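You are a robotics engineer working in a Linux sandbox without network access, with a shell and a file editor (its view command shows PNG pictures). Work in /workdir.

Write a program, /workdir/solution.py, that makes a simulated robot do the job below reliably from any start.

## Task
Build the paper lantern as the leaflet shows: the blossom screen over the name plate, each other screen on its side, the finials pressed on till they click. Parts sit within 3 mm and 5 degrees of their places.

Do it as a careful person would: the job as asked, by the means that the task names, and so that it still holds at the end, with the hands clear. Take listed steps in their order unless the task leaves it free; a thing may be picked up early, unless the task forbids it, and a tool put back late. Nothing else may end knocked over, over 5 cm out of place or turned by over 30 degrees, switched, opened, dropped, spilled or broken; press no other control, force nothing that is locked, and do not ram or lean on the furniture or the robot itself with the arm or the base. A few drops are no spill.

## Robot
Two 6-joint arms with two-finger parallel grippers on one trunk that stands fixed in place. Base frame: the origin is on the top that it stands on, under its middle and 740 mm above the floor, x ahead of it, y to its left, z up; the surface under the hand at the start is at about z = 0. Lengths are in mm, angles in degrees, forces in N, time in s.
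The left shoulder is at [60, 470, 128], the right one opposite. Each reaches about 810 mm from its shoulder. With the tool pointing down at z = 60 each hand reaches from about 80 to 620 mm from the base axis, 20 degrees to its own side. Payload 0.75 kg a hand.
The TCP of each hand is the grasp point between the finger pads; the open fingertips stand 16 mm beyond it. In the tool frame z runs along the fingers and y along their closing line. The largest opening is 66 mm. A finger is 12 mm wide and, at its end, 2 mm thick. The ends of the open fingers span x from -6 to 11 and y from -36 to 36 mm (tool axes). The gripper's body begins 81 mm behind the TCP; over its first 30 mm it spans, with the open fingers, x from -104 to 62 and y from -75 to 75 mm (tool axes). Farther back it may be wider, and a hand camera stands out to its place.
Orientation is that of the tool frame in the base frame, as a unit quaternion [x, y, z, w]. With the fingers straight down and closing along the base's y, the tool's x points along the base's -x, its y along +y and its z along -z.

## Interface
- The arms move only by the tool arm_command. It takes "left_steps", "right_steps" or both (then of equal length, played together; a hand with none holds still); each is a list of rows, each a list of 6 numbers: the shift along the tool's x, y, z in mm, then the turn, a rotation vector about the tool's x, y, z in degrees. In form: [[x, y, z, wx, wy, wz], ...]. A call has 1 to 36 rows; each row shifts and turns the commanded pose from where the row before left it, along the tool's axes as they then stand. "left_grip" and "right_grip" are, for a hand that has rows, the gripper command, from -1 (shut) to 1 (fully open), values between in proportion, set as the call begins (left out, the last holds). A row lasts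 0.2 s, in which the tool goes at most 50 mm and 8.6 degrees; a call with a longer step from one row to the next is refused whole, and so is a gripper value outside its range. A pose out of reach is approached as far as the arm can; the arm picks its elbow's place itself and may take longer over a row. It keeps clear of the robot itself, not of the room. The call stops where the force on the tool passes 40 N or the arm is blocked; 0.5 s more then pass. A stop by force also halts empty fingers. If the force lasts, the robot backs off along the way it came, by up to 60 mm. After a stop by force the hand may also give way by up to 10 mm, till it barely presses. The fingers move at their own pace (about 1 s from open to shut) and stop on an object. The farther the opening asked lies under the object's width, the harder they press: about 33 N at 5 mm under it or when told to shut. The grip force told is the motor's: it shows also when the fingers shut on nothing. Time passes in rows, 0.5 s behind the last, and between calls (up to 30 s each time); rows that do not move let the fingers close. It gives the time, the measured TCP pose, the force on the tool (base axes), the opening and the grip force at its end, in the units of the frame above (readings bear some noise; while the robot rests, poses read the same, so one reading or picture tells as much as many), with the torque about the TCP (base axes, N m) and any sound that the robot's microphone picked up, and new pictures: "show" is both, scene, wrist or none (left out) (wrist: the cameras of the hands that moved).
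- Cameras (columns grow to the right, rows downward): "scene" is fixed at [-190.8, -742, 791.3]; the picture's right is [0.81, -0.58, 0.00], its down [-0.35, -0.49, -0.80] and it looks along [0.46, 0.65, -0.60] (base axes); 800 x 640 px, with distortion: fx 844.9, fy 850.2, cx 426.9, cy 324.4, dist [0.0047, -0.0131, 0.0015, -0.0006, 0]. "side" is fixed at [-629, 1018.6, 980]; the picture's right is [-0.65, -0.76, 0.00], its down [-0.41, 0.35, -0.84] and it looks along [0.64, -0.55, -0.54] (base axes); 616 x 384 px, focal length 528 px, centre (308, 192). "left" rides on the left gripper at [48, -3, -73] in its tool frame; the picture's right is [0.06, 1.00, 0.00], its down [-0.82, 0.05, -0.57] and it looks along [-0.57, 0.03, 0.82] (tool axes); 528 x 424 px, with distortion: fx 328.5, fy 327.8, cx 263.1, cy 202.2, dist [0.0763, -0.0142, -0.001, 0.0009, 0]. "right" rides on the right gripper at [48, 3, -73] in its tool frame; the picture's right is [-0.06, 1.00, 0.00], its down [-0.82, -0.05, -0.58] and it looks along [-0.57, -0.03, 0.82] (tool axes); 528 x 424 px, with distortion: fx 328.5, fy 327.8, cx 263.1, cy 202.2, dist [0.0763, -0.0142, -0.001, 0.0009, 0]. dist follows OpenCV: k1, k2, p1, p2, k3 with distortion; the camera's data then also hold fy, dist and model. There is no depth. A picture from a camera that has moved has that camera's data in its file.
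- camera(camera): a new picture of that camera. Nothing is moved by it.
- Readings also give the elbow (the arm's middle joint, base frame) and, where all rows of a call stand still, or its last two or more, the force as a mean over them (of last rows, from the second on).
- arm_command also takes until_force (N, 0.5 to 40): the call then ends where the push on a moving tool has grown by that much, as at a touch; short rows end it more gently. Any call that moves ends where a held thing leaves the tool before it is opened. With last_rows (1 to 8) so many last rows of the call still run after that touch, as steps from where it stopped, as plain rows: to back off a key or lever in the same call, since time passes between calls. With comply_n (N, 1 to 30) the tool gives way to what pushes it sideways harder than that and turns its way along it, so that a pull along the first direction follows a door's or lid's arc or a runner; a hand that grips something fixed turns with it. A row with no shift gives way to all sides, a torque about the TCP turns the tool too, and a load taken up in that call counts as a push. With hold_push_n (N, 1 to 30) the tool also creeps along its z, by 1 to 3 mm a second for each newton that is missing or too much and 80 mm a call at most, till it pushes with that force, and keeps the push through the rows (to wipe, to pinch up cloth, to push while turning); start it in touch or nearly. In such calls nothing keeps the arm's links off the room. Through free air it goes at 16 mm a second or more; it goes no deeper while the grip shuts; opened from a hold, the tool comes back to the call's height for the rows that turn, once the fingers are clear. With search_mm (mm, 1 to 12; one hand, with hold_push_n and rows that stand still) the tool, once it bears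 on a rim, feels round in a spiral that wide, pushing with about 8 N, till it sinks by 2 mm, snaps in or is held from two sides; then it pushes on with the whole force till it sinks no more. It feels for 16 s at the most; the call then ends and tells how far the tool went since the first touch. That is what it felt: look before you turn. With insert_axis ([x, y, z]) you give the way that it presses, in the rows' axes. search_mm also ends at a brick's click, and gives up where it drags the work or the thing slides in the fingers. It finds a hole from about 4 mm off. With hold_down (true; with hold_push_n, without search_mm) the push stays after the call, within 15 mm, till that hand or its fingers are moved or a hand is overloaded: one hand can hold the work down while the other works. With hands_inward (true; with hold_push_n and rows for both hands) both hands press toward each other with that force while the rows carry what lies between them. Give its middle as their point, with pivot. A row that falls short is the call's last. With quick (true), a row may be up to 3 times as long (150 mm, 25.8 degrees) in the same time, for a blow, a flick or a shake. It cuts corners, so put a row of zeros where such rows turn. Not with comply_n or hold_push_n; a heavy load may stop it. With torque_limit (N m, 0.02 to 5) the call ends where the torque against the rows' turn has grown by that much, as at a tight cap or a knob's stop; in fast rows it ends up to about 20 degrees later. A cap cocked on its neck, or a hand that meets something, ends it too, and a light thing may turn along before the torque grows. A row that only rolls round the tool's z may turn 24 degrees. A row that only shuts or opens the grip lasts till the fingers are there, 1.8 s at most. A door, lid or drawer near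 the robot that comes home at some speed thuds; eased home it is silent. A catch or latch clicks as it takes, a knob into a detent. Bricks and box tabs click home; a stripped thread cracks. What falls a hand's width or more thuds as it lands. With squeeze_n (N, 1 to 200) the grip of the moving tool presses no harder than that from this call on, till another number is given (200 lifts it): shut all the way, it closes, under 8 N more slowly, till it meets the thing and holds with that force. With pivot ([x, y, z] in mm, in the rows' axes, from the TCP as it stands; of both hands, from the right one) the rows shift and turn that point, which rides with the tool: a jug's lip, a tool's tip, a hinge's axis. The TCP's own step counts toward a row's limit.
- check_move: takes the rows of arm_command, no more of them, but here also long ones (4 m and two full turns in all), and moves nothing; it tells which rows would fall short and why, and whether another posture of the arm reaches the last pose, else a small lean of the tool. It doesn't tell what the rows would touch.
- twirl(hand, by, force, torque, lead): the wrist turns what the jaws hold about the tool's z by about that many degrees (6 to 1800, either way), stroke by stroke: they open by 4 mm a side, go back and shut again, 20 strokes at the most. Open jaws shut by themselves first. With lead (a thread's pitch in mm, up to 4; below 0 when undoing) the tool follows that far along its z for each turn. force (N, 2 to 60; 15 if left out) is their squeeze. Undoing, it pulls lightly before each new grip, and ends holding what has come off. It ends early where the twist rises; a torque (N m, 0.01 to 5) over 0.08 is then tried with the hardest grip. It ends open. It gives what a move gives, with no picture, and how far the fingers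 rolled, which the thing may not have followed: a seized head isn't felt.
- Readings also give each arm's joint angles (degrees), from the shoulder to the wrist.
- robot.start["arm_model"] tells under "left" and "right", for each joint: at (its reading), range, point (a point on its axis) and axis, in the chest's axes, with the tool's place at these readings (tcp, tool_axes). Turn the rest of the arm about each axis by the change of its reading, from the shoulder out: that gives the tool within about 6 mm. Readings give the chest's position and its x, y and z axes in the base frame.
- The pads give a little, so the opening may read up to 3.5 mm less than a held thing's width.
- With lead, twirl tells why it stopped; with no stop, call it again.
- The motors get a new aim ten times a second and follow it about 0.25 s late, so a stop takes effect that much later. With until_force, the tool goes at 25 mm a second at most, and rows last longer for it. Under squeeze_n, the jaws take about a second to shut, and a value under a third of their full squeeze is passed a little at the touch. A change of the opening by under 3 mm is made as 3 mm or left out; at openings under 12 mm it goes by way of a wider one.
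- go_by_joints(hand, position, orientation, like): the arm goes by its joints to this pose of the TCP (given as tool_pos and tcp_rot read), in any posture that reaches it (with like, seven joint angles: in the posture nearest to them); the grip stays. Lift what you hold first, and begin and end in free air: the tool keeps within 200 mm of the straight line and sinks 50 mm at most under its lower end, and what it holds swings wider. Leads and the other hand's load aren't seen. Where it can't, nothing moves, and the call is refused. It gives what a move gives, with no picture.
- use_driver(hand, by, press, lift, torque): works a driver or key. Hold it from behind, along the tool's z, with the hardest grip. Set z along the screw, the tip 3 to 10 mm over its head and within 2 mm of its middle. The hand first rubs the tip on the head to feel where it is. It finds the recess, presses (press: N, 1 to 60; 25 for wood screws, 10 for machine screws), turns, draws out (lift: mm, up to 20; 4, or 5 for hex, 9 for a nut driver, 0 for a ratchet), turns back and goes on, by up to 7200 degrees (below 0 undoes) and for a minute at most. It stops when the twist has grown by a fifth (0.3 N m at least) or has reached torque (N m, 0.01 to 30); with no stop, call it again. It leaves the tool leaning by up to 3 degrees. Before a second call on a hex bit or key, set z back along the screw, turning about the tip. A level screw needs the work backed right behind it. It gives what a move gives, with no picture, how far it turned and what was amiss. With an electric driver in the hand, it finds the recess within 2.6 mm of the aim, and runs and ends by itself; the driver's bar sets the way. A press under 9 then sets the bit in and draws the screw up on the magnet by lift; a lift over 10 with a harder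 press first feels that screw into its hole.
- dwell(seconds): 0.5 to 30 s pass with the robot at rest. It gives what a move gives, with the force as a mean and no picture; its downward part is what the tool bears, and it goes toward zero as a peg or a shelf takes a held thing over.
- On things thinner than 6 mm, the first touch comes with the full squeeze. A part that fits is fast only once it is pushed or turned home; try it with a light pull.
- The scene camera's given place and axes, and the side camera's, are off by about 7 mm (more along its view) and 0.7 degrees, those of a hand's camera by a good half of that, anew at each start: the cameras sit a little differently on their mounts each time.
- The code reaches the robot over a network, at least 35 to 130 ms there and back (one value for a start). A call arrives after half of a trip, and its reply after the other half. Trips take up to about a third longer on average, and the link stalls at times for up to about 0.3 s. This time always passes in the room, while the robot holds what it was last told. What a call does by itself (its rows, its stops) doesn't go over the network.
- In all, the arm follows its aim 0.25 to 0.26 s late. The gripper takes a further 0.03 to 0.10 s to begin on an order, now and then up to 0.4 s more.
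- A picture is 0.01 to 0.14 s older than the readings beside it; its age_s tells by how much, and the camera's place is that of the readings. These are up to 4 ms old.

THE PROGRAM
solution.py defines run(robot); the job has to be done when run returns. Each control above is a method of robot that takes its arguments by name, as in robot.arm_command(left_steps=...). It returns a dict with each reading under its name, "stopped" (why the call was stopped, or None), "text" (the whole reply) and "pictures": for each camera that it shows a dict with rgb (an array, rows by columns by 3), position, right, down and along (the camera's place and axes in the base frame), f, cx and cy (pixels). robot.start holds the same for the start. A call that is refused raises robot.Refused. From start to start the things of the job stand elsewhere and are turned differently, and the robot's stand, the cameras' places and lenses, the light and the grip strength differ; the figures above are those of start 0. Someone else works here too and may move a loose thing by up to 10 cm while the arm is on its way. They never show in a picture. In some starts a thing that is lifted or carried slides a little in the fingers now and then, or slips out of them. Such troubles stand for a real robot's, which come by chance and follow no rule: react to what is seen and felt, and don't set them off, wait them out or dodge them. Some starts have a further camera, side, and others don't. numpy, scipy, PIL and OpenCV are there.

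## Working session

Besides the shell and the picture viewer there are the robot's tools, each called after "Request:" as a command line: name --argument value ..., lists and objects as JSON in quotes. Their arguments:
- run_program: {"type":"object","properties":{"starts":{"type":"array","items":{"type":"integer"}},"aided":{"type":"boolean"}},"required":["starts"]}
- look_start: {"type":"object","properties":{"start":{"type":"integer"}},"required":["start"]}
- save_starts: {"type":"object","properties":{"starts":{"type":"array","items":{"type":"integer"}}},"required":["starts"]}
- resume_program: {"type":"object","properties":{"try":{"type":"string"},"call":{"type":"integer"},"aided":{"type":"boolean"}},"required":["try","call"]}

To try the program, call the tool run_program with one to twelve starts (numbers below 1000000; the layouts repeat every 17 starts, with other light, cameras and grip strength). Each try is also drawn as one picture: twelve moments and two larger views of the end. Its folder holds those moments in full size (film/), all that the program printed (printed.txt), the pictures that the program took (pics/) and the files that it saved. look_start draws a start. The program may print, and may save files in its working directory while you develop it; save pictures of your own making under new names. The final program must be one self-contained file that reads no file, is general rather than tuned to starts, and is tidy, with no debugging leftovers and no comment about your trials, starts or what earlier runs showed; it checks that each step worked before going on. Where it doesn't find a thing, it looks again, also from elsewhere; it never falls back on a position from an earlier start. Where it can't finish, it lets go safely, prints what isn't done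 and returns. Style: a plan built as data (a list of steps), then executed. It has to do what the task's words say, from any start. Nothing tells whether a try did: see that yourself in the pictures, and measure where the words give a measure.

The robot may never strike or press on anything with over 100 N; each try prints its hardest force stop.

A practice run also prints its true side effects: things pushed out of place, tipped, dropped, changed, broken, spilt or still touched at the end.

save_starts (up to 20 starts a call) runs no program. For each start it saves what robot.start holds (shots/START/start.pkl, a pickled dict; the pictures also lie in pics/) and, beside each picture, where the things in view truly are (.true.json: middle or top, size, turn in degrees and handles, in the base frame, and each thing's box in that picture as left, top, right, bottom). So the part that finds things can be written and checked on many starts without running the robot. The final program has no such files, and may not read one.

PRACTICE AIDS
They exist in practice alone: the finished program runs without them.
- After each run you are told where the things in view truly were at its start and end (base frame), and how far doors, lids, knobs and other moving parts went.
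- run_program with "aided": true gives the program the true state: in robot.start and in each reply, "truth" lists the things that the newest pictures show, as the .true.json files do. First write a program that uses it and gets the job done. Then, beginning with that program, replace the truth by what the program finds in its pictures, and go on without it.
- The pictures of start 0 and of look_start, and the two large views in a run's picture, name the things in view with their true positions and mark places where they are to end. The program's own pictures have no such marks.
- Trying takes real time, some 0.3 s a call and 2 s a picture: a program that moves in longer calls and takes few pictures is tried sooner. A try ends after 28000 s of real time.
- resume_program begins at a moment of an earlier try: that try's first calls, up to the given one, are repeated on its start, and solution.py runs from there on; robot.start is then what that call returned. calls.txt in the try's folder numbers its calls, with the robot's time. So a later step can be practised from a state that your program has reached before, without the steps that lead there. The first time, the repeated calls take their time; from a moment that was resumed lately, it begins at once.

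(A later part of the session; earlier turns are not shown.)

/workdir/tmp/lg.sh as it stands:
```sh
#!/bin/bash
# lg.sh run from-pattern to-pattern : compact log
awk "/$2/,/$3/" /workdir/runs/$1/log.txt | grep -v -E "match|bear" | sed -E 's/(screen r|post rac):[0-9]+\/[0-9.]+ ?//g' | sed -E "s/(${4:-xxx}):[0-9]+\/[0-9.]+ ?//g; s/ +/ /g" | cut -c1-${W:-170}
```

Request:
run_program --starts '[34,35,36,37,38,39,40,41,42,43,45,46]' --aided true

```text
start 34: the program ran to its end; ended at 1258 s after 710 calls; force stops 0; side effects: none; picture: runs/029_start34/film.png
truly, at the start (base frame, mm): lantern base middle [178.0, 100.0, 54.0], turned -102.0 degrees; grooved post middle [185.0, 343.0, 81.0], turned -90.0 degrees; grooved post middle [245.0, 342.0, 81.0], turned 0.0 degrees; grooved post middle [185.0, 288.0, 81.0], turned -90.0 degrees; grooved post middle [245.0, 288.0, 81.0], turned 180.0 degrees; pink blossom screen middle [250.0, -95.0, 59.0], turned -90.0 degrees; green bamboo screen middle [150.0, -95.0, 59.0], turned -90.0 degrees; red leaf screen middle [300.0, -95.0, 59.0], turned -90.0 degrees; blue snowflake screen middle [200.0, -95.0, 59.0], turned -90.0 degrees; crown frame middle [376.0, 335.0, 16.0], turned -68.0 degrees; finial middle [84.0, -111.0, 16.0], turned 144.0 degrees; finial middle [92.0, -251.0, 16.0], turned 173.0 degrees; finial middle [188.0, -207.0, 16.0], turned 150.0 degrees; finial middle [174.0, -292.0, 16.0], turned 179.0 degrees; lantern leaflet middle [609.0, 540.0, 133.0], turned -90.0 degrees
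truly, at the end (base frame, mm): lantern base middle [178.0, 100.0, 54.0], turned -102.0 degrees; grooved post middle [131.0, 174.0, 93.0], turned -102.0 degrees; grooved post middle [104.0, 53.0, 93.0], turned -12.0 degrees; grooved post middle [252.0, 148.0, 93.0], turned 168.0 degrees; grooved post middle [226.0, 27.0, 93.0], turned 78.0 degrees; pink blossom screen middle [117.0, 114.0, 88.0], turned -102.0 degrees; green bamboo screen middle [165.0, 40.0, 88.0], turned 168.0 degrees; red leaf screen middle [239.0, 88.0, 88.0], turned -102.0 degrees; blue snowflake screen middle [191.0, 161.0, 88.0], turned 168.0 degrees; crown frame middle [178.0, 101.0, 150.0], turned 168.0 degrees; finial middle [226.0, 27.0, 172.0], turned 48.0 degrees; finial middle [252.0, 148.0, 172.0], turned -132.0 degrees; finial middle [104.0, 53.0, 172.0], turned 48.0 degrees; finial middle [131.0, 174.0, 172.0], turned 93.0 degrees; lantern leaflet middle [609.0, 540.0, 133.0], turned -90.0 degrees
set a finial on pin 1: the right arm did not get through: stopped in row 6 (right hand): the held thing left the tool; the commanded pose is now the measured one
The lantern is built.

start 35: the program ran to its end; ended at 1100 s after 654 calls; force stops 0; side effects: none; picture: runs/029_start35/film.png
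truly, at the start (base frame, mm): lantern base middle [234.0, 127.0, 54.0], turned -90.0 degrees; grooved post middle [185.0, 342.0, 81.0], turned -90.0 degrees; grooved post middle [245.0, 342.0, 81.0], turned 0.0 degrees; grooved post middle [185.0, 287.0, 81.0], turned -90.0 degrees; grooved post middle [245.0, 287.0, 81.0], turned 180.0 degrees; pink blossom screen middle [250.0, -95.0, 59.0], turned -90.0 degrees; green bamboo screen middle [150.0, -95.0, 59.0], turned -90.0 degrees; red leaf screen middle [300.0, -95.0, 59.0], turned -90.0 degrees; blue snowflake screen middle [200.0, -95.0, 59.0], turned -90.0 degrees; crown frame middle [379.0, 315.0, 16.0], turned -93.0 degrees; finial middle [152.0, -219.0, 16.0], turned 174.0 degrees; finial middle [187.0, -282.0, 16.0], turned 174.0 degrees; finial middle [318.0, -196.0, 16.0], turned -179.0 degrees; finial middle [298.0, -292.0, 16.0], turned -167.0 degrees; lantern leaflet middle [606.0, 540.0, 133.0], turned -89.0 degrees
truly, at the end (base frame, mm): lantern base middle [234.0, 127.0, 54.0], turned -90.0 degrees; grooved post middle [172.0, 189.0, 93.0], turned -90.0 degrees; grooved post middle [171.0, 65.0, 93.0], turned 0.0 degrees; grooved post middle [296.0, 189.0, 93.0], turned 179.0 degrees; grooved post middle [295.0, 65.0, 93.0], turned 90.0 degrees; pink blossom screen middle [171.0, 128.0, 88.0], turned -90.0 degrees; green bamboo screen middle [234.0, 66.0, 88.0], turned 0.0 degrees; red leaf screen middle [296.0, 127.0, 88.0], turned -90.0 degrees; blue snowflake screen middle [233.0, 190.0, 88.0], turned 0.0 degrees; crown frame middle [234.0, 127.0, 150.0], turned -180.0 degrees; finial middle [296.0, 189.0, 172.0], turned 146.0 degrees; finial middle [295.0, 65.0, 172.0], turned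 145.0 degrees; finial middle [172.0, 189.0, 172.0], turned 165.0 degrees; finial middle [171.0, 65.0, 172.0], turned 167.0 degrees; lantern leaflet middle [606.0, 540.0, 133.0], turned -89.0 degrees
The lantern is built.

start 36: the program ran to its end; ended at 1188 s after 686 calls; force stops 0; side effects: none; picture: runs/029_start36/film.png
truly, at the start (base frame, mm): lantern base middle [225.0, 114.0, 54.0], turned -77.0 degrees; grooved post middle [185.0, 342.0, 81.0], turned -90.0 degrees; grooved post middle [245.0, 342.0, 81.0], turned 0.0 degrees; grooved post middle [185.0, 287.0, 81.0], turned -90.0 degrees; grooved post middle [245.0, 287.0, 81.0], turned 180.0 degrees; pink blossom screen middle [250.0, -95.0, 59.0], turned -90.0 degrees; green bamboo screen middle [150.0, -95.0, 59.0], turned -90.0 degrees; red leaf screen middle [300.0, -95.0, 59.0], turned -90.0 degrees; blue snowflake screen middle [200.0, -95.0, 59.0], turned -90.0 degrees; crown frame middle [380.0, 336.0, 16.0], turned -93.0 degrees; finial middle [97.0, -86.0, 16.0], turned -161.0 degrees; finial middle [151.0, -298.0, 16.0], turned -152.0 degrees; finial middle [386.0, -112.0, 16.0], turned -171.0 degrees; finial middle [174.0, -228.0, 16.0], turned 148.0 degrees; lantern leaflet middle [597.0, 531.0, 133.0], turned -90.0 degrees
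truly, at the end (base frame, mm): lantern base middle [225.0, 114.0, 54.0], turned -77.0 degrees; grooved post middle [151.0, 161.0, 93.0], turned -77.0 degrees; grooved post middle [178.0, 40.0, 93.0], turned 14.0 degrees; grooved post middle [271.0, 189.0, 93.0], turned -167.0 degrees; grooved post middle [299.0, 68.0, 93.0], turned 103.0 degrees; pink blossom screen middle [165.0, 101.0, 88.0], turned -77.0 degrees; green bamboo screen middle [238.0, 54.0, 88.0], turned 13.0 degrees; red leaf screen middle [285.0, 129.0, 88.0], turned -77.0 degrees; blue snowflake screen middle [210.0, 175.0, 88.0], turned 13.0 degrees; crown frame middle [224.0, 114.0, 150.0], turned -167.0 degrees; finial middle [299.0, 68.0, 172.0], turned 89.0 degrees; finial middle [151.0, 161.0, 172.0], turned 163.0 degrees; finial middle [271.0, 189.0, 172.0], turned -95.0 degrees; finial middle [178.0, 40.0, 172.0], turned 113.0 degrees; lantern leaflet middle [597.0, 531.0, 133.0], turned -90.0 degrees
The lantern is built.

start 37: the program ran to its end; ended at 1157 s after 678 calls; force stops 0; side effects: none; picture: runs/029_start37/film.png
truly, at the start (base frame, mm): lantern base middle [250.0, 71.0, 54.0], turned -82.0 degrees; grooved post middle [185.0, 292.0, 81.0], turned -90.0 degrees; grooved post middle [245.0, 292.0, 81.0], turned 0.0 degrees; grooved post middle [185.0, 237.0, 81.0], turned -90.0 degrees; grooved post middle [245.0, 237.0, 81.0], turned 180.0 degrees; pink blossom screen middle [250.0, -145.0, 59.0], turned -90.0 degrees; green bamboo screen middle [150.0, -145.0, 59.0], turned -90.0 degrees; red leaf screen middle [300.0, -145.0, 59.0], turned -90.0 degrees; blue snowflake screen middle [200.0, -145.0, 59.0], turned -90.0 degrees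; crown frame middle [380.0, 285.0, 16.0], turned -91.0 degrees; finial middle [210.0, -276.0, 16.0], turned 170.0 degrees; finial middle [173.0, -319.0, 16.0], turned -167.0 degrees; finial middle [312.0, -246.0, 16.0], turned 174.0 degrees; finial middle [296.0, -341.0, 16.0], turned 163.0 degrees; lantern leaflet middle [595.0, 460.0, 133.0], turned -88.0 degrees
truly, at the end (base frame, mm): lantern base middle [250.0, 71.0, 54.0], turned -82.0 degrees; grooved post middle [303.0, 142.0, 93.0], turned -172.0 degrees; grooved post middle [198.0, 1.0, 93.0], turned 8.0 degrees; grooved post middle [180.0, 124.0, 93.0], turned -82.0 degrees; grooved post middle [321.0, 19.0, 93.0], turned 98.0 degrees; pink blossom screen middle [189.0, 63.0, 88.0], turned -82.0 degrees; green bamboo screen middle [259.0, 10.0, 88.0], turned 8.0 degrees; red leaf screen middle [312.0, 80.0, 88.0], turned -82.0 degrees; blue snowflake screen middle [242.0, 133.0, 88.0], turned -172.0 degrees; crown frame middle [250.0, 71.0, 150.0], turned -172.0 degrees; finial middle [180.0, 124.0, 172.0], turned -171.0 degrees; finial middle [303.0, 142.0, 172.0], turned 133.0 degrees; finial middle [197.0, 1.0, 172.0], turned -176.0 degrees; finial middle [321.0, 19.0, 172.0], turned -152.0 degrees; lantern leaflet middle [595.0, 460.0, 133.0], turned -88.0 degrees
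The lantern is built.

start 38: the program ran to its end; ended at 1092 s after 670 calls; force stops 0; side effects: none; picture: runs/029_start38/film.png
truly, at the start (base frame, mm): lantern base middle [244.0, 111.0, 54.0], turned -108.0 degrees; grooved post middle [185.0, 342.0, 81.0], turned -90.0 degrees; grooved post middle [245.0, 342.0, 81.0], turned 0.0 degrees; grooved post middle [185.0, 287.0, 81.0], turned -90.0 degrees; grooved post middle [245.0, 287.0, 81.0], turned 180.0 degrees; pink blossom screen middle [250.0, -95.0, 59.0], turned -90.0 degrees; green bamboo screen middle [150.0, -95.0, 59.0], turned -90.0 degrees; red leaf screen middle [300.0, -95.0, 59.0], turned -90.0 degrees; blue snowflake screen middle [200.0, -95.0, 59.0], turned -90.0 degrees; crown frame middle [401.0, 343.0, 16.0], turned -90.0 degrees; finial middle [334.0, -103.0, 16.0], turned -164.0 degrees; finial middle [86.0, -267.0, 16.0], turned -154.0 degrees; finial middle [277.0, -186.0, 16.0], turned -148.0 degrees; finial middle [335.0, -237.0, 16.0], turned 159.0 degrees; lantern leaflet middle [594.0, 537.0, 133.0], turned -90.0 degrees
truly, at the end (base frame, mm): lantern base middle [244.0, 111.0, 54.0], turned -108.0 degrees; grooved post middle [205.0, 189.0, 93.0], turned -108.0 degrees; grooved post middle [166.0, 71.0, 93.0], turned -18.0 degrees; grooved post middle [323.0, 150.0, 93.0], turned 162.0 degrees; grooved post middle [284.0, 32.0, 93.0], turned 73.0 degrees; pink blossom screen middle [185.0, 130.0, 88.0], turned -108.0 degrees; green bamboo screen middle [224.0, 52.0, 88.0], turned -18.0 degrees; red leaf screen middle [303.0, 91.0, 88.0], turned -108.0 degrees; blue snowflake screen middle [263.0, 170.0, 88.0], turned -18.0 degrees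; crown frame middle [244.0, 111.0, 150.0], turned -108.0 degrees; finial middle [284.0, 32.0, 172.0], turned -133.0 degrees; finial middle [323.0, 150.0, 172.0], turned 100.0 degrees; finial middle [166.0, 71.0, 172.0], turned 155.0 degrees; finial middle [205.0, 189.0, 172.0], turned 157.0 degrees; lantern leaflet middle [594.0, 537.0, 133.0], turned -90.0 degrees
The lantern is built.

start 39: the program ran to its end; ended at 1132 s after 645 calls; force stops 0; side effects: none; picture: runs/029_start39/film.png
truly, at the start (base frame, mm): lantern base middle [236.0, 132.0, 54.0], turned -92.0 degrees; grooved post middle [185.0, 343.0, 81.0], turned -90.0 degrees; grooved post middle [245.0, 342.0, 81.0], turned 0.0 degrees; grooved post middle [185.0, 288.0, 81.0], turned -90.0 degrees; grooved post middle [245.0, 288.0, 81.0], turned 180.0 degrees; pink blossom screen middle [250.0, -95.0, 59.0], turned -90.0 degrees; green bamboo screen middle [150.0, -95.0, 59.0], turned -90.0 degrees; red leaf screen middle [300.0, -95.0, 59.0], turned -90.0 degrees; blue snowflake screen middle [200.0, -95.0, 59.0], turned -90.0 degrees; crown frame middle [372.0, 341.0, 16.0], turned -95.0 degrees; finial middle [141.0, -200.0, 16.0], turned -167.0 degrees; finial middle [149.0, -264.0, 16.0], turned 179.0 degrees; finial middle [361.0, -117.0, 16.0], turned 175.0 degrees; finial middle [261.0, -258.0, 16.0], turned -167.0 degrees; lantern leaflet middle [594.0, 532.0, 133.0], turned -92.0 degrees
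truly, at the end (base frame, mm): lantern base middle [236.0, 132.0, 54.0], turned -92.0 degrees; grooved post middle [176.0, 197.0, 93.0], turned -92.0 degrees; grooved post middle [171.0, 73.0, 93.0], turned -2.0 degrees; grooved post middle [300.0, 192.0, 93.0], turned 178.0 degrees; grooved post middle [295.0, 68.0, 93.0], turned 88.0 degrees; pink blossom screen middle [174.0, 135.0, 88.0], turned -92.0 degrees; green bamboo screen middle [233.0, 71.0, 88.0], turned -2.0 degrees; red leaf screen middle [298.0, 130.0, 88.0], turned -92.0 degrees; blue snowflake screen middle [238.0, 195.0, 88.0], turned -2.0 degrees; crown frame middle [237.0, 133.0, 150.0], turned 178.0 degrees; finial middle [295.0, 68.0, 172.0], turned 163.0 degrees; finial middle [171.0, 73.0, 172.0], turned 103.0 degrees; finial middle [176.0, 197.0, 172.0], turned 152.0 degrees; finial middle [300.0, 192.0, 172.0], turned -158.0 degrees; lantern leaflet middle [594.0, 532.0, 133.0], turned -92.0 degrees
The lantern is built.

start 40: the program ran to its end; ended at 1188 s after 668 calls; force stops 0; side effects: none; picture: runs/029_start40/film.png
truly, at the start (base frame, mm): lantern base middle [238.0, 126.0, 54.0], turned -93.0 degrees; grooved post middle [185.0, 342.0, 81.0], turned -90.0 degrees; grooved post middle [245.0, 342.0, 81.0], turned 0.0 degrees; grooved post middle [185.0, 287.0, 81.0], turned -90.0 degrees; grooved post middle [245.0, 287.0, 81.0], turned 180.0 degrees; pink blossom screen middle [250.0, -95.0, 59.0], turned -90.0 degrees; green bamboo screen middle [150.0, -95.0, 59.0], turned -90.0 degrees; red leaf screen middle [300.0, -95.0, 59.0], turned -90.0 degrees; blue snowflake screen middle [200.0, -95.0, 59.0], turned -90.0 degrees; crown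 frame middle [390.0, 326.0, 16.0], turned -90.0 degrees; finial middle [87.0, -133.0, 16.0], turned 172.0 degrees; finial middle [120.0, -289.0, 16.0], turned -155.0 degrees; finial middle [392.0, -224.0, 16.0], turned 159.0 degrees; finial middle [255.0, -205.0, 16.0], turned -151.0 degrees
truly, at the end (base frame, mm): lantern base middle [238.0, 126.0, 54.0], turned -93.0 degrees; grooved post middle [179.0, 192.0, 93.0], turned -93.0 degrees; grooved post middle [173.0, 68.0, 93.0], turned -2.0 degrees; grooved post middle [303.0, 186.0, 93.0], turned 178.0 degrees; grooved post middle [297.0, 62.0, 93.0], turned 87.0 degrees; pink blossom screen middle [176.0, 130.0, 88.0], turned -93.0 degrees; green bamboo screen middle [235.0, 65.0, 88.0], turned -3.0 degrees; red leaf screen middle [300.0, 124.0, 88.0], turned -92.0 degrees; blue snowflake screen middle [241.0, 189.0, 88.0], turned -3.0 degrees; crown frame middle [238.0, 127.0, 150.0], turned 178.0 degrees; finial middle [303.0, 186.0, 172.0], turned 82.0 degrees; finial middle [297.0, 62.0, 172.0], turned 108.0 degrees; finial middle [179.0, 192.0, 172.0], turned 144.0 degrees; finial middle [173.0, 68.0, 172.0], turned 160.0 degrees; lantern leaflet middle [592.0, 505.0, 133.0], turned -89.0 degrees
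The lantern is built.

start 41: the program ran to its end; ended at 1133 s after 654 calls; force stops 0; side effects: none; picture: runs/029_start41/film.png
truly, at the start (base frame, mm): lantern base middle [168.0, 132.0, 54.0], turned -105.0 degrees; grooved post middle [185.0, 343.0, 81.0], turned -90.0 degrees; grooved post middle [245.0, 342.0, 81.0], turned 0.0 degrees; grooved post middle [185.0, 288.0, 81.0], turned -90.0 degrees; grooved post middle [245.0, 288.0, 81.0], turned 180.0 degrees; pink blossom screen middle [250.0, -95.0, 59.0], turned -90.0 degrees; green bamboo screen middle [150.0, -95.0, 59.0], turned -90.0 degrees; red leaf screen middle [300.0, -95.0, 59.0], turned -90.0 degrees; blue snowflake screen middle [200.0, -95.0, 59.0], turned -90.0 degrees; crown frame middle [382.0, 305.0, 16.0], turned -89.0 degrees; finial middle [104.0, -136.0, 16.0], turned -149.0 degrees; finial middle [222.0, -212.0, 16.0], turned -177.0 degrees; finial middle [359.0, -85.0, 16.0], turned -142.0 degrees; finial middle [382.0, -138.0, 16.0], turned 168.0 degrees; lantern leaflet middle [595.0, 536.0, 133.0], turned -87.0 degrees
truly, at the end (base frame, mm): lantern base middle [168.0, 132.0, 54.0], turned -105.0 degrees; grooved post middle [124.0, 208.0, 93.0], turned -105.0 degrees; grooved post middle [91.0, 88.0, 93.0], turned -16.0 degrees; grooved post middle [244.0, 175.0, 93.0], turned 165.0 degrees; grooved post middle [211.0, 55.0, 93.0], turned 75.0 degrees; pink blossom screen middle [107.0, 147.0, 88.0], turned -106.0 degrees; green bamboo screen middle [150.0, 72.0, 88.0], turned 165.0 degrees; red leaf screen middle [227.0, 115.0, 88.0], turned -106.0 degrees; blue snowflake screen middle [183.0, 191.0, 88.0], turned 165.0 degrees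; crown frame middle [168.0, 132.0, 150.0], turned 165.0 degrees; finial middle [244.0, 175.0, 172.0], turned 76.0 degrees; finial middle [211.0, 55.0, 172.0], turned 111.0 degrees; finial middle [91.0, 88.0, 172.0], turned 180.0 degrees; finial middle [124.0, 208.0, 172.0], turned 141.0 degrees; lantern leaflet middle [595.0, 536.0, 133.0], turned -87.0 degrees
set a finial on pin 1: the finial is not where it was
The lantern is built.

start 42: the program ran to its end; ended at 1312 s after 764 calls; force stops 5, the hardest at 43 N; side effects: none; picture: runs/029_start42/film.png
truly, at the start (base frame, mm): lantern base middle [225.0, 116.0, 54.0], turned -99.0 degrees; grooved post middle [185.0, 342.0, 81.0], turned -90.0 degrees; grooved post middle [245.0, 342.0, 81.0], turned 0.0 degrees; grooved post middle [185.0, 287.0, 81.0], turned -90.0 degrees; grooved post middle [245.0, 287.0, 81.0], turned 180.0 degrees; pink blossom screen middle [250.0, -95.0, 59.0], turned -90.0 degrees; green bamboo screen middle [150.0, -95.0, 59.0], turned -90.0 degrees; red leaf screen middle [300.0, -95.0, 59.0], turned -90.0 degrees; blue snowflake screen middle [200.0, -95.0, 59.0], turned -90.0 degrees; crown frame middle [396.0, 330.0, 16.0], turned -87.0 degrees; finial middle [310.0, -245.0, 16.0], turned 174.0 degrees; finial middle [105.0, -168.0, 16.0], turned -170.0 degrees; finial middle [265.0, -191.0, 16.0], turned 169.0 degrees; finial middle [204.0, -215.0, 16.0], turned -175.0 degrees
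truly, at the end (base frame, mm): lantern base middle [225.0, 116.0, 54.0], turned -99.0 degrees; grooved post middle [174.0, 187.0, 93.0], turned -98.0 degrees; grooved post middle [153.0, 65.0, 93.0], turned -9.0 degrees; grooved post middle [296.0, 167.0, 93.0], turned 170.0 degrees; grooved post middle [276.0, 44.0, 93.0], turned 81.0 degrees; pink blossom screen middle [164.0, 126.0, 88.0], turned -100.0 degrees; green bamboo screen middle [215.0, 55.0, 88.0], turned 170.0 degrees; red leaf screen middle [286.0, 106.0, 88.0], turned -99.0 degrees; blue snowflake screen middle [235.0, 177.0, 88.0], turned -9.0 degrees; crown frame middle [225.0, 115.0, 150.0], turned 170.0 degrees; finial middle [174.0, 187.0, 172.0], turned 153.0 degrees; finial middle [387.0, 34.0, 11.0], turned -123.0 degrees; finial middle [276.0, 44.0, 172.0], turned 115.0 degrees; finial middle [153.0, 65.0, 172.0], turned 57.0 degrees; lantern leaflet middle [609.0, 540.0, 133.0], turned -90.0 degrees
set a finial on pin 2: the crown is not where it was
set a finial on pin 2: cannot see which way the base is turned
set a finial on pin 2: the left arm did not get through: stopped in row 6 (left hand): the force on the tool passed its limit at 43 N (the readings are from after the stop); the commanded pose is now the measured one
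set a finial on pin 2: the left arm did not get through: stopped in row 3 (left hand): the force on the tool passed its limit at 42 N (the readings are from after the stop); the commanded pose is now the measured one
set a finial on pin 2: the left arm did not get through: stopped in row 3 (left hand): the force on the tool passed its limit at 41 N (the readings are from after the stop); the commanded pose is now the measured one
set a finial on pin 2: the left arm did not get through: stopped in row 3 (left hand): the force on the tool passed its limit at 43 N (the readings are from after the stop); the commanded pose is now the measured one
set a finial on pin 2: the left arm did not get through: stopped in row 2 (left hand): the force on the tool passed its limit at 43 N (the readings are from after the stop); the commanded pose is now the measured one
Not done: set a finial on pin 2; press home the finial on pin 2; check the lantern

start 43: the program ran to its end; ended at 1128 s after 713 calls; force stops 0; side effects: none; picture: runs/029_start43/film.png
truly, at the start (base frame, mm): lantern base middle [190.0, 139.0, 54.0], turned -83.0 degrees; grooved post middle [185.0, 343.0, 81.0], turned -90.0 degrees; grooved post middle [245.0, 342.0, 81.0], turned 0.0 degrees; grooved post middle [185.0, 288.0, 81.0], turned -90.0 degrees; grooved post middle [245.0, 288.0, 81.0], turned 180.0 degrees; pink blossom screen middle [250.0, -95.0, 59.0], turned -90.0 degrees; green bamboo screen middle [150.0, -95.0, 59.0], turned -90.0 degrees; red leaf screen middle [300.0, -95.0, 59.0], turned -90.0 degrees; blue snowflake screen middle [200.0, -95.0, 59.0], turned -90.0 degrees; crown frame middle [395.0, 320.0, 16.0], turned -90.0 degrees; finial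 middle [119.0, -186.0, 16.0], turned 161.0 degrees; finial middle [103.0, -286.0, 16.0], turned -152.0 degrees; finial middle [359.0, -86.0, 16.0], turned -158.0 degrees; finial middle [390.0, -251.0, 16.0], turned -173.0 degrees; lantern leaflet middle [595.0, 534.0, 133.0], turned -88.0 degrees
truly, at the end (base frame, mm): lantern base middle [190.0, 139.0, 54.0], turned -83.0 degrees; grooved post middle [121.0, 193.0, 93.0], turned -83.0 degrees; grooved post middle [135.0, 70.0, 93.0], turned 7.0 degrees; grooved post middle [244.0, 208.0, 93.0], turned -173.0 degrees; grooved post middle [259.0, 85.0, 93.0], turned 97.0 degrees; pink blossom screen middle [128.0, 132.0, 88.0], turned -83.0 degrees; green bamboo screen middle [197.0, 77.0, 88.0], turned -173.0 degrees; red leaf screen middle [252.0, 146.0, 88.0], turned -83.0 degrees; blue snowflake screen middle [182.0, 201.0, 88.0], turned -173.0 degrees; crown frame middle [190.0, 138.0, 150.0], turned -173.0 degrees; finial middle [259.0, 85.0, 172.0], turned 110.0 degrees; finial middle [244.0, 208.0, 172.0], turned 103.0 degrees; finial middle [121.0, 193.0, 172.0], turned 151.0 degrees; finial middle [135.0, 70.0, 172.0], turned 144.0 degrees; lantern leaflet middle [595.0, 534.0, 133.0], turned -88.0 degrees
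The lantern is built.

start 45: the program ran to its end; ended at 1227 s after 718 calls; force stops 0; side effects: none; picture: runs/029_start45/film.png
truly, at the start (base frame, mm): lantern base middle [211.0, 52.0, 54.0], turned -87.0 degrees; grooved post middle [185.0, 292.0, 81.0], turned -90.0 degrees; grooved post middle [245.0, 292.0, 81.0], turned 0.0 degrees; grooved post middle [185.0, 237.0, 81.0], turned -90.0 degrees; grooved post middle [245.0, 237.0, 81.0], turned 180.0 degrees; pink blossom screen middle [250.0, -145.0, 59.0], turned -90.0 degrees; green bamboo screen middle [150.0, -145.0, 59.0], turned -90.0 degrees; red leaf screen middle [300.0, -145.0, 59.0], turned -90.0 degrees; blue snowflake screen middle [200.0, -145.0, 59.0], turned -90.0 degrees; crown frame middle [391.0, 254.0, 16.0], turned -86.0 degrees; finial middle [328.0, -251.0, 16.0], turned -154.0 degrees; finial middle [143.0, -364.0, 16.0], turned -163.0 degrees; finial middle [389.0, -146.0, 16.0], turned 165.0 degrees; finial middle [179.0, -274.0, 16.0], turned 170.0 degrees
truly, at the end (base frame, mm): lantern base middle [251.0, 52.0, 54.0], turned -87.0 degrees; grooved post middle [310.0, 116.0, 93.0], turned -177.0 degrees; grooved post middle [193.0, -13.0, 93.0], turned 3.0 degrees; grooved post middle [186.0, 110.0, 93.0], turned -87.0 degrees; grooved post middle [316.0, -8.0, 93.0], turned 93.0 degrees; pink blossom screen middle [189.0, 49.0, 88.0], turned -87.0 degrees; green bamboo screen middle [255.0, -10.0, 88.0], turned 2.0 degrees; red leaf screen middle [313.0, 54.0, 88.0], turned -87.0 degrees; blue snowflake screen middle [248.0, 113.0, 88.0], turned 3.0 degrees; crown frame middle [252.0, 52.0, 150.0], turned -177.0 degrees; finial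 middle [316.0, -8.0, 172.0], turned -71.0 degrees; finial middle [310.0, 116.0, 172.0], turned 96.0 degrees; finial middle [186.0, 110.0, 172.0], turned -146.0 degrees; finial middle [193.0, -13.0, 172.0], turned -139.0 degrees; lantern leaflet middle [609.0, 490.0, 133.0], turned -90.0 degrees
set a finial on pin 4: the finial is not where it was
The lantern is built.

start 46: the program ran to its end; ended at 1215 s after 715 calls; force stops 0; side effects: none; picture: runs/029_start46/film.png
truly, at the start (base frame, mm): lantern base middle [194.0, 72.0, 54.0], turned -80.0 degrees; grooved post middle [185.0, 293.0, 81.0], turned -90.0 degrees; grooved post middle [245.0, 292.0, 81.0], turned 0.0 degrees; grooved post middle [185.0, 238.0, 81.0], turned -90.0 degrees; grooved post middle [245.0, 238.0, 81.0], turned 180.0 degrees; pink blossom screen middle [250.0, -145.0, 59.0], turned -90.0 degrees; green bamboo screen middle [150.0, -145.0, 59.0], turned -90.0 degrees; red leaf screen middle [300.0, -145.0, 59.0], turned -90.0 degrees; blue snowflake screen middle [200.0, -145.0, 59.0], turned -90.0 degrees; crown frame middle [390.0, 285.0, 16.0], turned -93.0 degrees; finial middle [97.0, -182.0, 16.0], turned -170.0 degrees; finial middle [216.0, -292.0, 16.0], turned -159.0 degrees; finial middle [403.0, -146.0, 16.0], turned -177.0 degrees; finial middle [335.0, -282.0, 16.0], turned 159.0 degrees; lantern leaflet middle [593.0, 489.0, 133.0], turned -89.0 degrees
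truly, at the end (base frame, mm): lantern base middle [247.0, 80.0, 54.0], turned -82.0 degrees; grooved post middle [300.0, 150.0, 93.0], turned -172.0 degrees; grooved post middle [195.0, 10.0, 93.0], turned 8.0 degrees; grooved post middle [177.0, 133.0, 93.0], turned -81.0 degrees; grooved post middle [317.0, 28.0, 93.0], turned 98.0 degrees; pink blossom screen middle [186.0, 71.0, 88.0], turned -82.0 degrees; green bamboo screen middle [255.0, 19.0, 88.0], turned 8.0 degrees; red leaf screen middle [309.0, 89.0, 88.0], turned -82.0 degrees; blue snowflake screen middle [238.0, 142.0, 88.0], turned 8.0 degrees; crown frame middle [247.0, 80.0, 150.0], turned -172.0 degrees; finial middle [300.0, 150.0, 172.0], turned 85.0 degrees; finial middle [177.0, 133.0, 172.0], turned -135.0 degrees; finial middle [195.0, 10.0, 172.0], turned -166.0 degrees; finial middle [317.0, 28.0, 172.0], turned -171.0 degrees; lantern leaflet middle [593.0, 489.0, 133.0], turned -89.0 degrees
bring the base within reach: the base is not where it was
slide in the blue screen: the blue does not go in
The lantern is built.
```

```bash
cd /workdir && W=190 tmp/lg.sh 029_start42 "set a finial on pin 2" "zzz" "pink|green|red|blue|post" | grep -v -E "miss" | head -48; W=150 tmp/lg.sh 029_start46 "bring the base" "corner 1" "pink|green|red|blue|post" | grep -E "LOSE|found|orient"
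```

```text
===== 625 21 set a finial on pin 2 221
MOVE 625 finial right 10.5 from [ 99.51 -169.81 0. ] tilt 20 to [380. -5. 0.]
look 627 r finial:35/0.86
look 629 r finial:70/0.77
 closed 633 [-0.32 0.7 -0.1 -0.19 -0.03 0.27] 20.9
look 635 r finial:75/0.65
LOSE 637 base [219.97 113.79 53.96] Support(expected=43, share=np.float64(0.16279069767441862))
look 637 r base:43/0.16 finial:73/0.70
look 645 r finial:73/0.75
MOVE 645 finial left 3.8 from [379.71 -4.75 0. ] tilt 10 to [291.95 163.98 154.95]
look 648 l finial:69/0.94
look 650 l finial:77/0.90
 closed 654 [ 0.37 1.19 1.55 -0.17 -0.4 -0.03] 20.9
look 656 l finial:80/0.59
>>> set a finial on pin 2: the crown is not where it was
watch left True [230. 110. 0.] [212.42 156.29 302.79] 10
look 660 l finial:78/0.45
found base [220.94 113.69 53.96] 81 0 base:44/0.95 crown:164/0.80 finial:70/0.43 finial:24/0.21 finial:30/0.90 finial:24/0.75
watch left True [220.94 113.69 53.96] [180.25 215.18 254.72] 10
look 662 l base:107/0.70 crown:174/0.84 finial:74/0.61 finial:26/0.92 finial:49/0.92
watch left True [220.23 113.06 53.96] [179.45 215.6 254.15] 10
look 664 l base:76/0.59 crown:175/0.86 finial:81/0.56 finial:26/0.96 finial:48/0.88
watch left True [220.27 113.08 53.96] [179.13 216.04 253.89] 10
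look 666 l base:72/0.56 crown:175/0.86 finial:80/0.60 finial:26/0.96 finial:46/0.91
watch left True [220.29 113.04 53.96] [309.74 176.48 259.61] 10
look 668 l base:128/0.22 crown:234/0.83 finial:79/0.52 finial:34/0.00
watch left True [219.86 113.49 53.96] [178.35 214.81 254.99] 10
look 670 l base:71/0.55 crown:177/0.86 finial:79/0.57 finial:26/0.92 finial:47/0.91
>>> set a finial on pin 2: cannot see which way the base is turned
watch right True [148.33 62.35 166.05] [ 191.01 -124.91 292.03] 40
look 676 lr base:11/0.45 crown:375/0.70 finial:103/0.54 finial:22/0.82 finial:18/0.89
look 680 lr base:7/0.86 crown:346/0.76 finial:96/0.50 finial:22/0.95 finial:10/1.00
look 683 lr crown:361/0.72 finial:89/0.52 finial:22/0.95 finial:6/1.00
look 687 lr crown:368/0.78 finial:85/0.49 finial:22/0.86
look 690 lr crown:360/0.77 finial:91/0.62 finial:22/0.82
>>> set a finial on pin 2: the left arm did not get through: stopped in row 6 (left hand): the force on the tool passed its limit at 43 N (the readings are from after the stop); the commande
watch right True [147.71 63.18 166.4 ] [ 193.67 -138.5 254.3 ] 49
look 698 lr crown:427/0.70 finial:94/0.62 finial:24/0.92 finial:19/0.53
look 702 lr crown:386/0.66 finial:97/0.60 finial:24/0.75 finial:13/0.77
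look 705 lr crown:375/0.68 finial:98/0.65 finial:24/0.62 finial:13/0.77
>>> set a finial on pin 2: the left arm did not get through: stopped in row 3 (left hand): the force on the tool passed its limit at 42 N (the readings are from after the stop); the commande
watch right True [147.71 63.08 166.42] [ 186.95 -125.05 283.71] 40
look 713 lr base:8/1.00 crown:419/0.71 finial:92/0.62 finial:26/0.85 finial:11/0.91
look 717 lr base:6/1.00 crown:388/0.69 finial:93/0.63 finial:26/0.92
look 720 lr crown:380/0.69 finial:93/0.56 finial:26/0.85
>>> set a finial on pin 2: the left arm did not get through: stopped in row 3 (left hand): the force on the tool passed its limit at 41 N (the readings are from after the stop); the commande
watch right True [147.46 63.96 166.42] [ 186.75 -124.74 284.58] 41
look 728 lr base:7/1.00 crown:425/0.69 finial:88/0.61 finial:26/0.85 finial:10/0.90
LOSE 23 base [195.5 73.96 53.96] Support(expected=260, share=np.float64(0.21923076923076923))
found base [248.24 81.82 53.96] 98 0 base:172/0.80 crown:121/0.86 finial:12/1.00
oriented [('base', array([248., 82.]), -82, array([ 0.9 , -0.29, -0.28, -0.15]))]
```

```bash
cd /workdir && wc -l src/*.py && cat src/f_bench.py
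```

```text
  168 src/a_geom.py
   90 src/b_parts.py
  345 src/c_vision.py
  268 src/d_arm.py
  114 src/e_find.py
  287 src/f_bench.py
  411 src/g_build.py
   63 src/h_plan.py
 1746 total


# ---------------------------------------------------------------- looking and getting about

FLAT = np.array([1.0, 1, 0, 0, 0, 0.6])                 # the ways a thing can move on the table
SLIDING = np.array([1.0, 0.1, 1, 0.3, 0.8, 0.2])        # the ways it can move between the pads
SEATED = np.array([0.5, 0.5, 0.5, 1, 1, 0.5])           # the ways it can move in its seat
ELBOW_ROOM = 25.0                                       # what the arms keep between them
LOOKOUTS = [(230, 110), (280, 300), (240, -110), (220, -290), (400, -130),
            (100, -200), (400, 100), (130, 260), (420, 330), (340, -400)]

Stance = namedtuple("Stance", "swing tilt distance")    # of a camera towards what it looks at
FROM_AFAR, FROM_ABOVE, FROM_THE_SIDE = Stance(0, -10, 390), Stance(0, -10, 310), Stance(0, 40, 230)


def hand_pose(place, yaw, tilt=0):
    """Fingers down at place, the camera looking towards yaw, the fingertips swung that way by tilt."""
    return pose(place) @ turn(Z, yaw) @ pose(axes=FINGERS_DOWN) @ turn(Y, -tilt)


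def evidence(seen, thing=None):
    """What the edges say for the whole world, or for a thing and all that it holds."""
    return sum(backing.evidence for node, backing in seen.items() if thing in (None, *node.line()))


class Bench:
    """The arms, what is known of the things on the table, and the ways of learning more."""

    def __init__(self, robot):
        self.world, self.things, self.dice = World(), [], np.random.default_rng(1)
        self.arms = self.left, self.right = [Arm(robot, self.world, side) for side in ("left", "right")]
        self.left.partner, self.right.partner = self.right, self.left
        self.base = self.add("base")
        screen_rack, post_rack = self.add("screen rack"), self.add("post rack")
        for colour, slot in zip(SCREENS, RACK_SLOTS):
            self.add(colour, screen_rack, slot)
        for hole in RACK_HOLES:
            self.add("post", post_rack, hole)
        self.crown = self.add("crown")
        for _ in CORNERS:
            self.add("finial")
        self.trunk = self.world.add("trunk", None, UPRIGHT, FIXED, SHAPES["trunk"])
        self.views, self.seen, self.glimpses, self.setbacks = [], {}, {}, 0
        self.votes = {thing: np.zeros(4) for thing in self.named(*MARKS)}
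        for arm in self.arms:
            fit(self.world, [View(robot.start["pictures"][arm.side], arm.camera)], starts=8)

    def add(self, name, rack=None, slot=UPRIGHT):
        thing = self.world.add(name, rack, slot, 0.6 * SEATED, SHAPES[name])
        thing.found = rack is not None
        self.things.append(thing)
        return thing

    def named(self, *names):
        return [thing for thing in self.things if thing.name in names]

    def is_held(self, thing):
        return thing in (self.left.load, self.right.load)

    def standing(self):
        """The things that are known and that no hand holds."""
        return [thing for thing in (*self.things, self.trunk) if thing.known and not self.is_held(thing)]

    def whim(self):
        """A little chance in a choice, so that a step that failed is tried in another way."""
        return self.dice.exponential(self.setbacks)

    # ---- room to move

    def room(self, points, ignore=None):
        """How far points keep from the table and all that stands on it."""
        least = min(100.0, points[:, 2].min() + 4)
        for thing in self.standing():
            local, corners = apply(inverse(thing.pose), points), thing.shape.corners
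            margin = max(least, 0)
            local = local[((local > corners.min(0) - margin) & (local < corners.max(0) + margin)).all(1)]
            if thing is not ignore and len(local):
                least = min(least, *(solid.distance(local).min() for solid in thing.shape.solids))
        return least

    def clearance(self, arm, angles):
        links, hand = arm.bulk(angles)
        return min(self.room(links) - LINK_RADIUS, self.room(hand))

    def apart(self, arm, way, others=None):
        """How far arm keeps from the other arm along a way."""
        other = arm.partner
        middles, radii = (np.concatenate(c) for c in zip(*map(other.balls, others or [other.angles])))
        return min((cdist(own, middles) - size[:, None] - radii).min() for own, size in map(arm.balls, way))

    def way_to(self, arm, target):
        """Joint angles that lead over everything to target; a load is kept low where there is room."""
        highest = max(POST_TOP + 6, *(apply(t.pose, t.shape.corners)[:, 2].max() for t in self.standing()))
        for height in [45, 100] * bool(arm.load) + [highest + 22]:
            rise, across, fall = arm.route(target, height)
            if height > highest or all(self.clearance(arm, angles) > 22 for angles in across):
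                return rise + across + fall

    def go(self, arm, target, gap=None):
        way = self.way_to(arm, target)
        if self.apart(arm, way) < ELBOW_ROOM:
            self.park(arm.partner)
        arm.travel(way, gap)

    def park(self, arm):
        """Draw an arm back to its own side of the table."""
        place = arm.shoulder + [230, -0.1 * arm.shoulder[1], 130]
        if length(arm.hand.place - place) > 40:
            arm.travel(self.way_to(arm, hand_pose(place, 0)))

    def watch(self, arm, point, stance, across=None, drop=0):
        """Bring arm's camera to where it sees point, as near to stance as there is room for.

        It looks square to the direction across if it can, and the other hand stays free to sink by drop.
        """
        other = arm.partner
        others = other.line(other.angles, up(other.hand.pose, -drop), 40) if drop else []
        options = []
        for swing, tilt, distance in itertools.product(range(-80, 81, 20), range(-20, 51, 10), range(230, 391, 40)):
            T = hand_pose((0, 0, 0), arm.bearing(point) + swing, tilt)
            sight = (T @ turn(Y, -22))[:3, 2]
            T[:3, 3] = point - distance * sight - apply(T, arm.camera.local[:3, 3])
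            cost = (np.abs(np.subtract(stance, (swing, tilt, distance))) / [30, 10, 30]).sum() + 0.3 * self.whim()
            cost += 6 * (self.room(point - np.outer(np.arange(40, 220, 8), sight)) <= 0)
            options.append((cost + (0 if across is None else 6 * abs(sight @ across)), T))
        for _, T in sorted(options, key=lambda option: option[0])[:150]:
            if self.room(apply(T, arm.outline())) > 30 and arm.strain(T) < 1:
                way = self.way_to(arm, T)
                if self.apart(arm, way) < ELBOW_ROOM and not other.load:
                    self.park(other)
                if min(self.apart(arm, way), self.apart(arm, way[-1:], others)) > ELBOW_ROOM:
                    arm.travel(way, None if arm.load else OPEN)
                    return True
        return False

    # ---- following known things

    def allow_for(self, thing, scale):
        """Allow for how a thing may have moved since the last look."""
        if self.is_held(thing):
            self.world.loosen(thing, 0.7 * scale * SLIDING, inverse(thing.local))
        elif thing.parent is not None:
            self.world.loosen(thing, 0.07 * scale * SEATED)
        elif scale > 1 or "rack" not in thing.name:
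            self.world.slide(thing, 0.3 * scale * FLAT)

    def lose(self, thing):
        self.world.hang(thing, None, thing.pose)
        thing.found = False
        if thing.name in MARKS:
            self.votes[thing] = np.zeros(4)

    def look(self, *arms):
        """Take pictures and bring the world up to date; what is no longer in its place is looked for in them."""
        world, known = self.world, [thing for thing in self.things if thing.known]
        self.views = [arm.view() for arm in arms]
        for thing in known:
            self.allow_for(thing, 1)
        before = world.save()
        fit(world, self.views, starts=6)
        self.seen = support(world, self.views)
        doubtful = [thing for thing in known if evidence(self.seen, thing) < -7
                    or self.is_held(thing) and self.seen[thing].share < (0.4 if thing.name in SHINY else 0.7)]
        if doubtful:
            first, seen = world.save(), self.seen
            world.restore(before)
            for arm in arms:
                arm.slacken(2)
            for thing in doubtful:
                self.allow_for(thing, 12 if thing.parent else 20)
            fit(world, self.views, starts=14)
            self.seen = support(world, self.views)
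            if evidence(self.seen) < evidence(seen) + 16:
                world.restore(first)
                self.seen = seen
        gone = [thing for thing in doubtful if thing.parent is None and "rack" not in thing.name
                and self.seen[thing].evidence < -len(thing.shape.edges) ** 0.5 / 4
                and self.seen[thing].share < (0.45 if self.seen[thing].expected > 150 else 0.2)]
        for thing in gone:
            self.lose(thing)
        if gone:
            self.detect()
        self.read_marks()

    def read_marks(self):
        """Turn the base and the posts, till they are worked on, by the quarters that their marks have shown."""
        for thing, votes in self.votes.items():
            if thing.known and self.seen[thing].expected > 20 and self.seen[thing].share > 0.45:
                votes += sum(quarter_votes(self.world, view, thing) for view in self.views)
                self.world.spin(thing, turn(Z, 90 * votes.argmax()))
                votes[:] = np.roll(votes, -votes.argmax())

    # ---- finding things

    def sort_screens(self, rack, view, labels):
        """Tell by their colours which screen stands in which slot of the rack; tells whether that was plain."""
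        band = list(itertools.product(range(-50, 51, 5), range(-12, 13, 2), [SCREEN_HEIGHT - 3]))
        seen = labels_at(view, labels, np.array([apply(rack.pose @ slot, band) for slot in RACK_SLOTS]))
        shares = np.array([(seen == rail).mean(1) for rail in RAILS])
        for screen, slot in zip(self.named(*SCREENS), shares.argmax(1)):
            self.world.hang(screen, rack, RACK_SLOTS[slot], 0.6 * SEATED)
        return shares.max(1).min() > 0.1 and len(set(shares.argmax(1))) == len(SCREENS)

    def bear_out(self, thing, place, view, labels):
        """Put thing at place and fit it; gives the share of its edges that show, and whether that is proof enough."""
        world = self.world
        world.hang(thing, None, place)
        world.slide(thing, (30, 30, 3 * (thing is self.crown), 0, 0, 5))
        world.tie(thing, view.camera, thing.middle, np.linalg.svd([thing.middle - view.camera.place])[2][1:], 2.5)
        thing.found = True
        if thing.name == "screen rack" and not self.sort_screens(thing, view, labels):
            return 0, False
        fit(world, self.views, starts=10)
        self.seen = support(world, self.views)
        own, whole = self.seen[thing], [seen for node, seen in self.seen.items() if thing in node.line()]
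        contents = "rack" not in thing.name or all(seen.expected > 12 and seen.share > 0.5 for seen in whole)
        return (sum(seen.expected * seen.share for seen in whole) / (1 + sum(seen.expected for seen in whole)),
                own.expected > 12 and own.share > 0.65 and contents)

    def recognise(self, thing, view, labels):
        """Match a thing by its colours; it is found if its edges bear the match out, else only glimpsed."""
        world = self.world
        points, materials = template(world, thing, self.dice)
        before = best = world.save(), self.seen
        most = 0
        for rank, rest in enumerate(RESTS[thing.name]):
            score, place = best_match(world, view, labels, apply(rest, points), materials, self.dice)
            if score > 0.2:
                self.glimpses.setdefault(thing, apply(place @ rest, points).mean(0))
            for quarter in (0, 90)[:(score > 0.35) * (1 + (thing.name == "post rack"))]:
                share, proved = self.bear_out(thing, place @ rest @ turn(Z, quarter), view, labels)
                if share - 0.25 * rank > most:
                    most, best = share - 0.25 * rank, (world.save(), self.seen) if proved else before
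                world.restore(before[0])
        world.restore(best[0])
        self.seen = best[1]
        return thing.found

    def recheck(self, thing):
        """Recognise a thing afresh in the newest pictures; what was known of it stands unless they show it otherwise."""
        before, seen, middle = self.world.save(), self.seen, thing.middle
        votes = dict(self.votes)
        self.lose(thing)
        self.detect()
        if not thing.known or length(thing.middle - middle) < 3:
            self.world.restore(before)
            self.seen, self.votes = seen, votes

    def detect(self):
        """Look through the newest pictures for all that is missing, the large things first."""
        self.glimpses = {}
        for view in self.views:
            labels, absent = None, set()
            for thing in self.things:
                if not thing.found and thing.name not in absent:
                    labels = unexplained(self.world, view) if labels is None else labels
                    if self.recognise(thing, view, labels):
                        labels = None
                    else:
                        absent.add(thing.name)

    def look_at(self, point, stance):
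        """Look at a point with whichever arm can."""
        for arm in sorted(self.arms, key=lambda arm: length(arm.shoulder - point)):
            if self.watch(arm, point, stance):
                self.look(arm)
                self.detect()
                return True
        return False

    def search(self, things, spots, swings=(0, 60, -60)):
        """Look at one spot after another, and again from other sides, till the things are found."""
        for swing, spot in itertools.product(swings, spots):
            if all(thing.known for thing in things):
                break
            self.look_at(np.r_[spot, 0.0], FROM_AFAR._replace(swing=swing))
            for thing, place in self.glimpses.items():
                if not thing.known and thing.name in (wanted.name for wanted in things):
                    self.look_at(place, FROM_ABOVE._replace(swing=swing))

    def orient(self, things):
        """Look at things from several sides till it is plain how each is turned."""
        for swing in (30, -30, 70, -70, 0):
            self.look_at(np.mean([thing.middle for thing in things], 0), Stance(swing, 0, 270))
            if all(self.votes[thing][0] - self.votes[thing][1:].max() > 0.8 for thing in things):
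                return
        raise Trouble(f"cannot see which way the {things[0].name} is turned")
```

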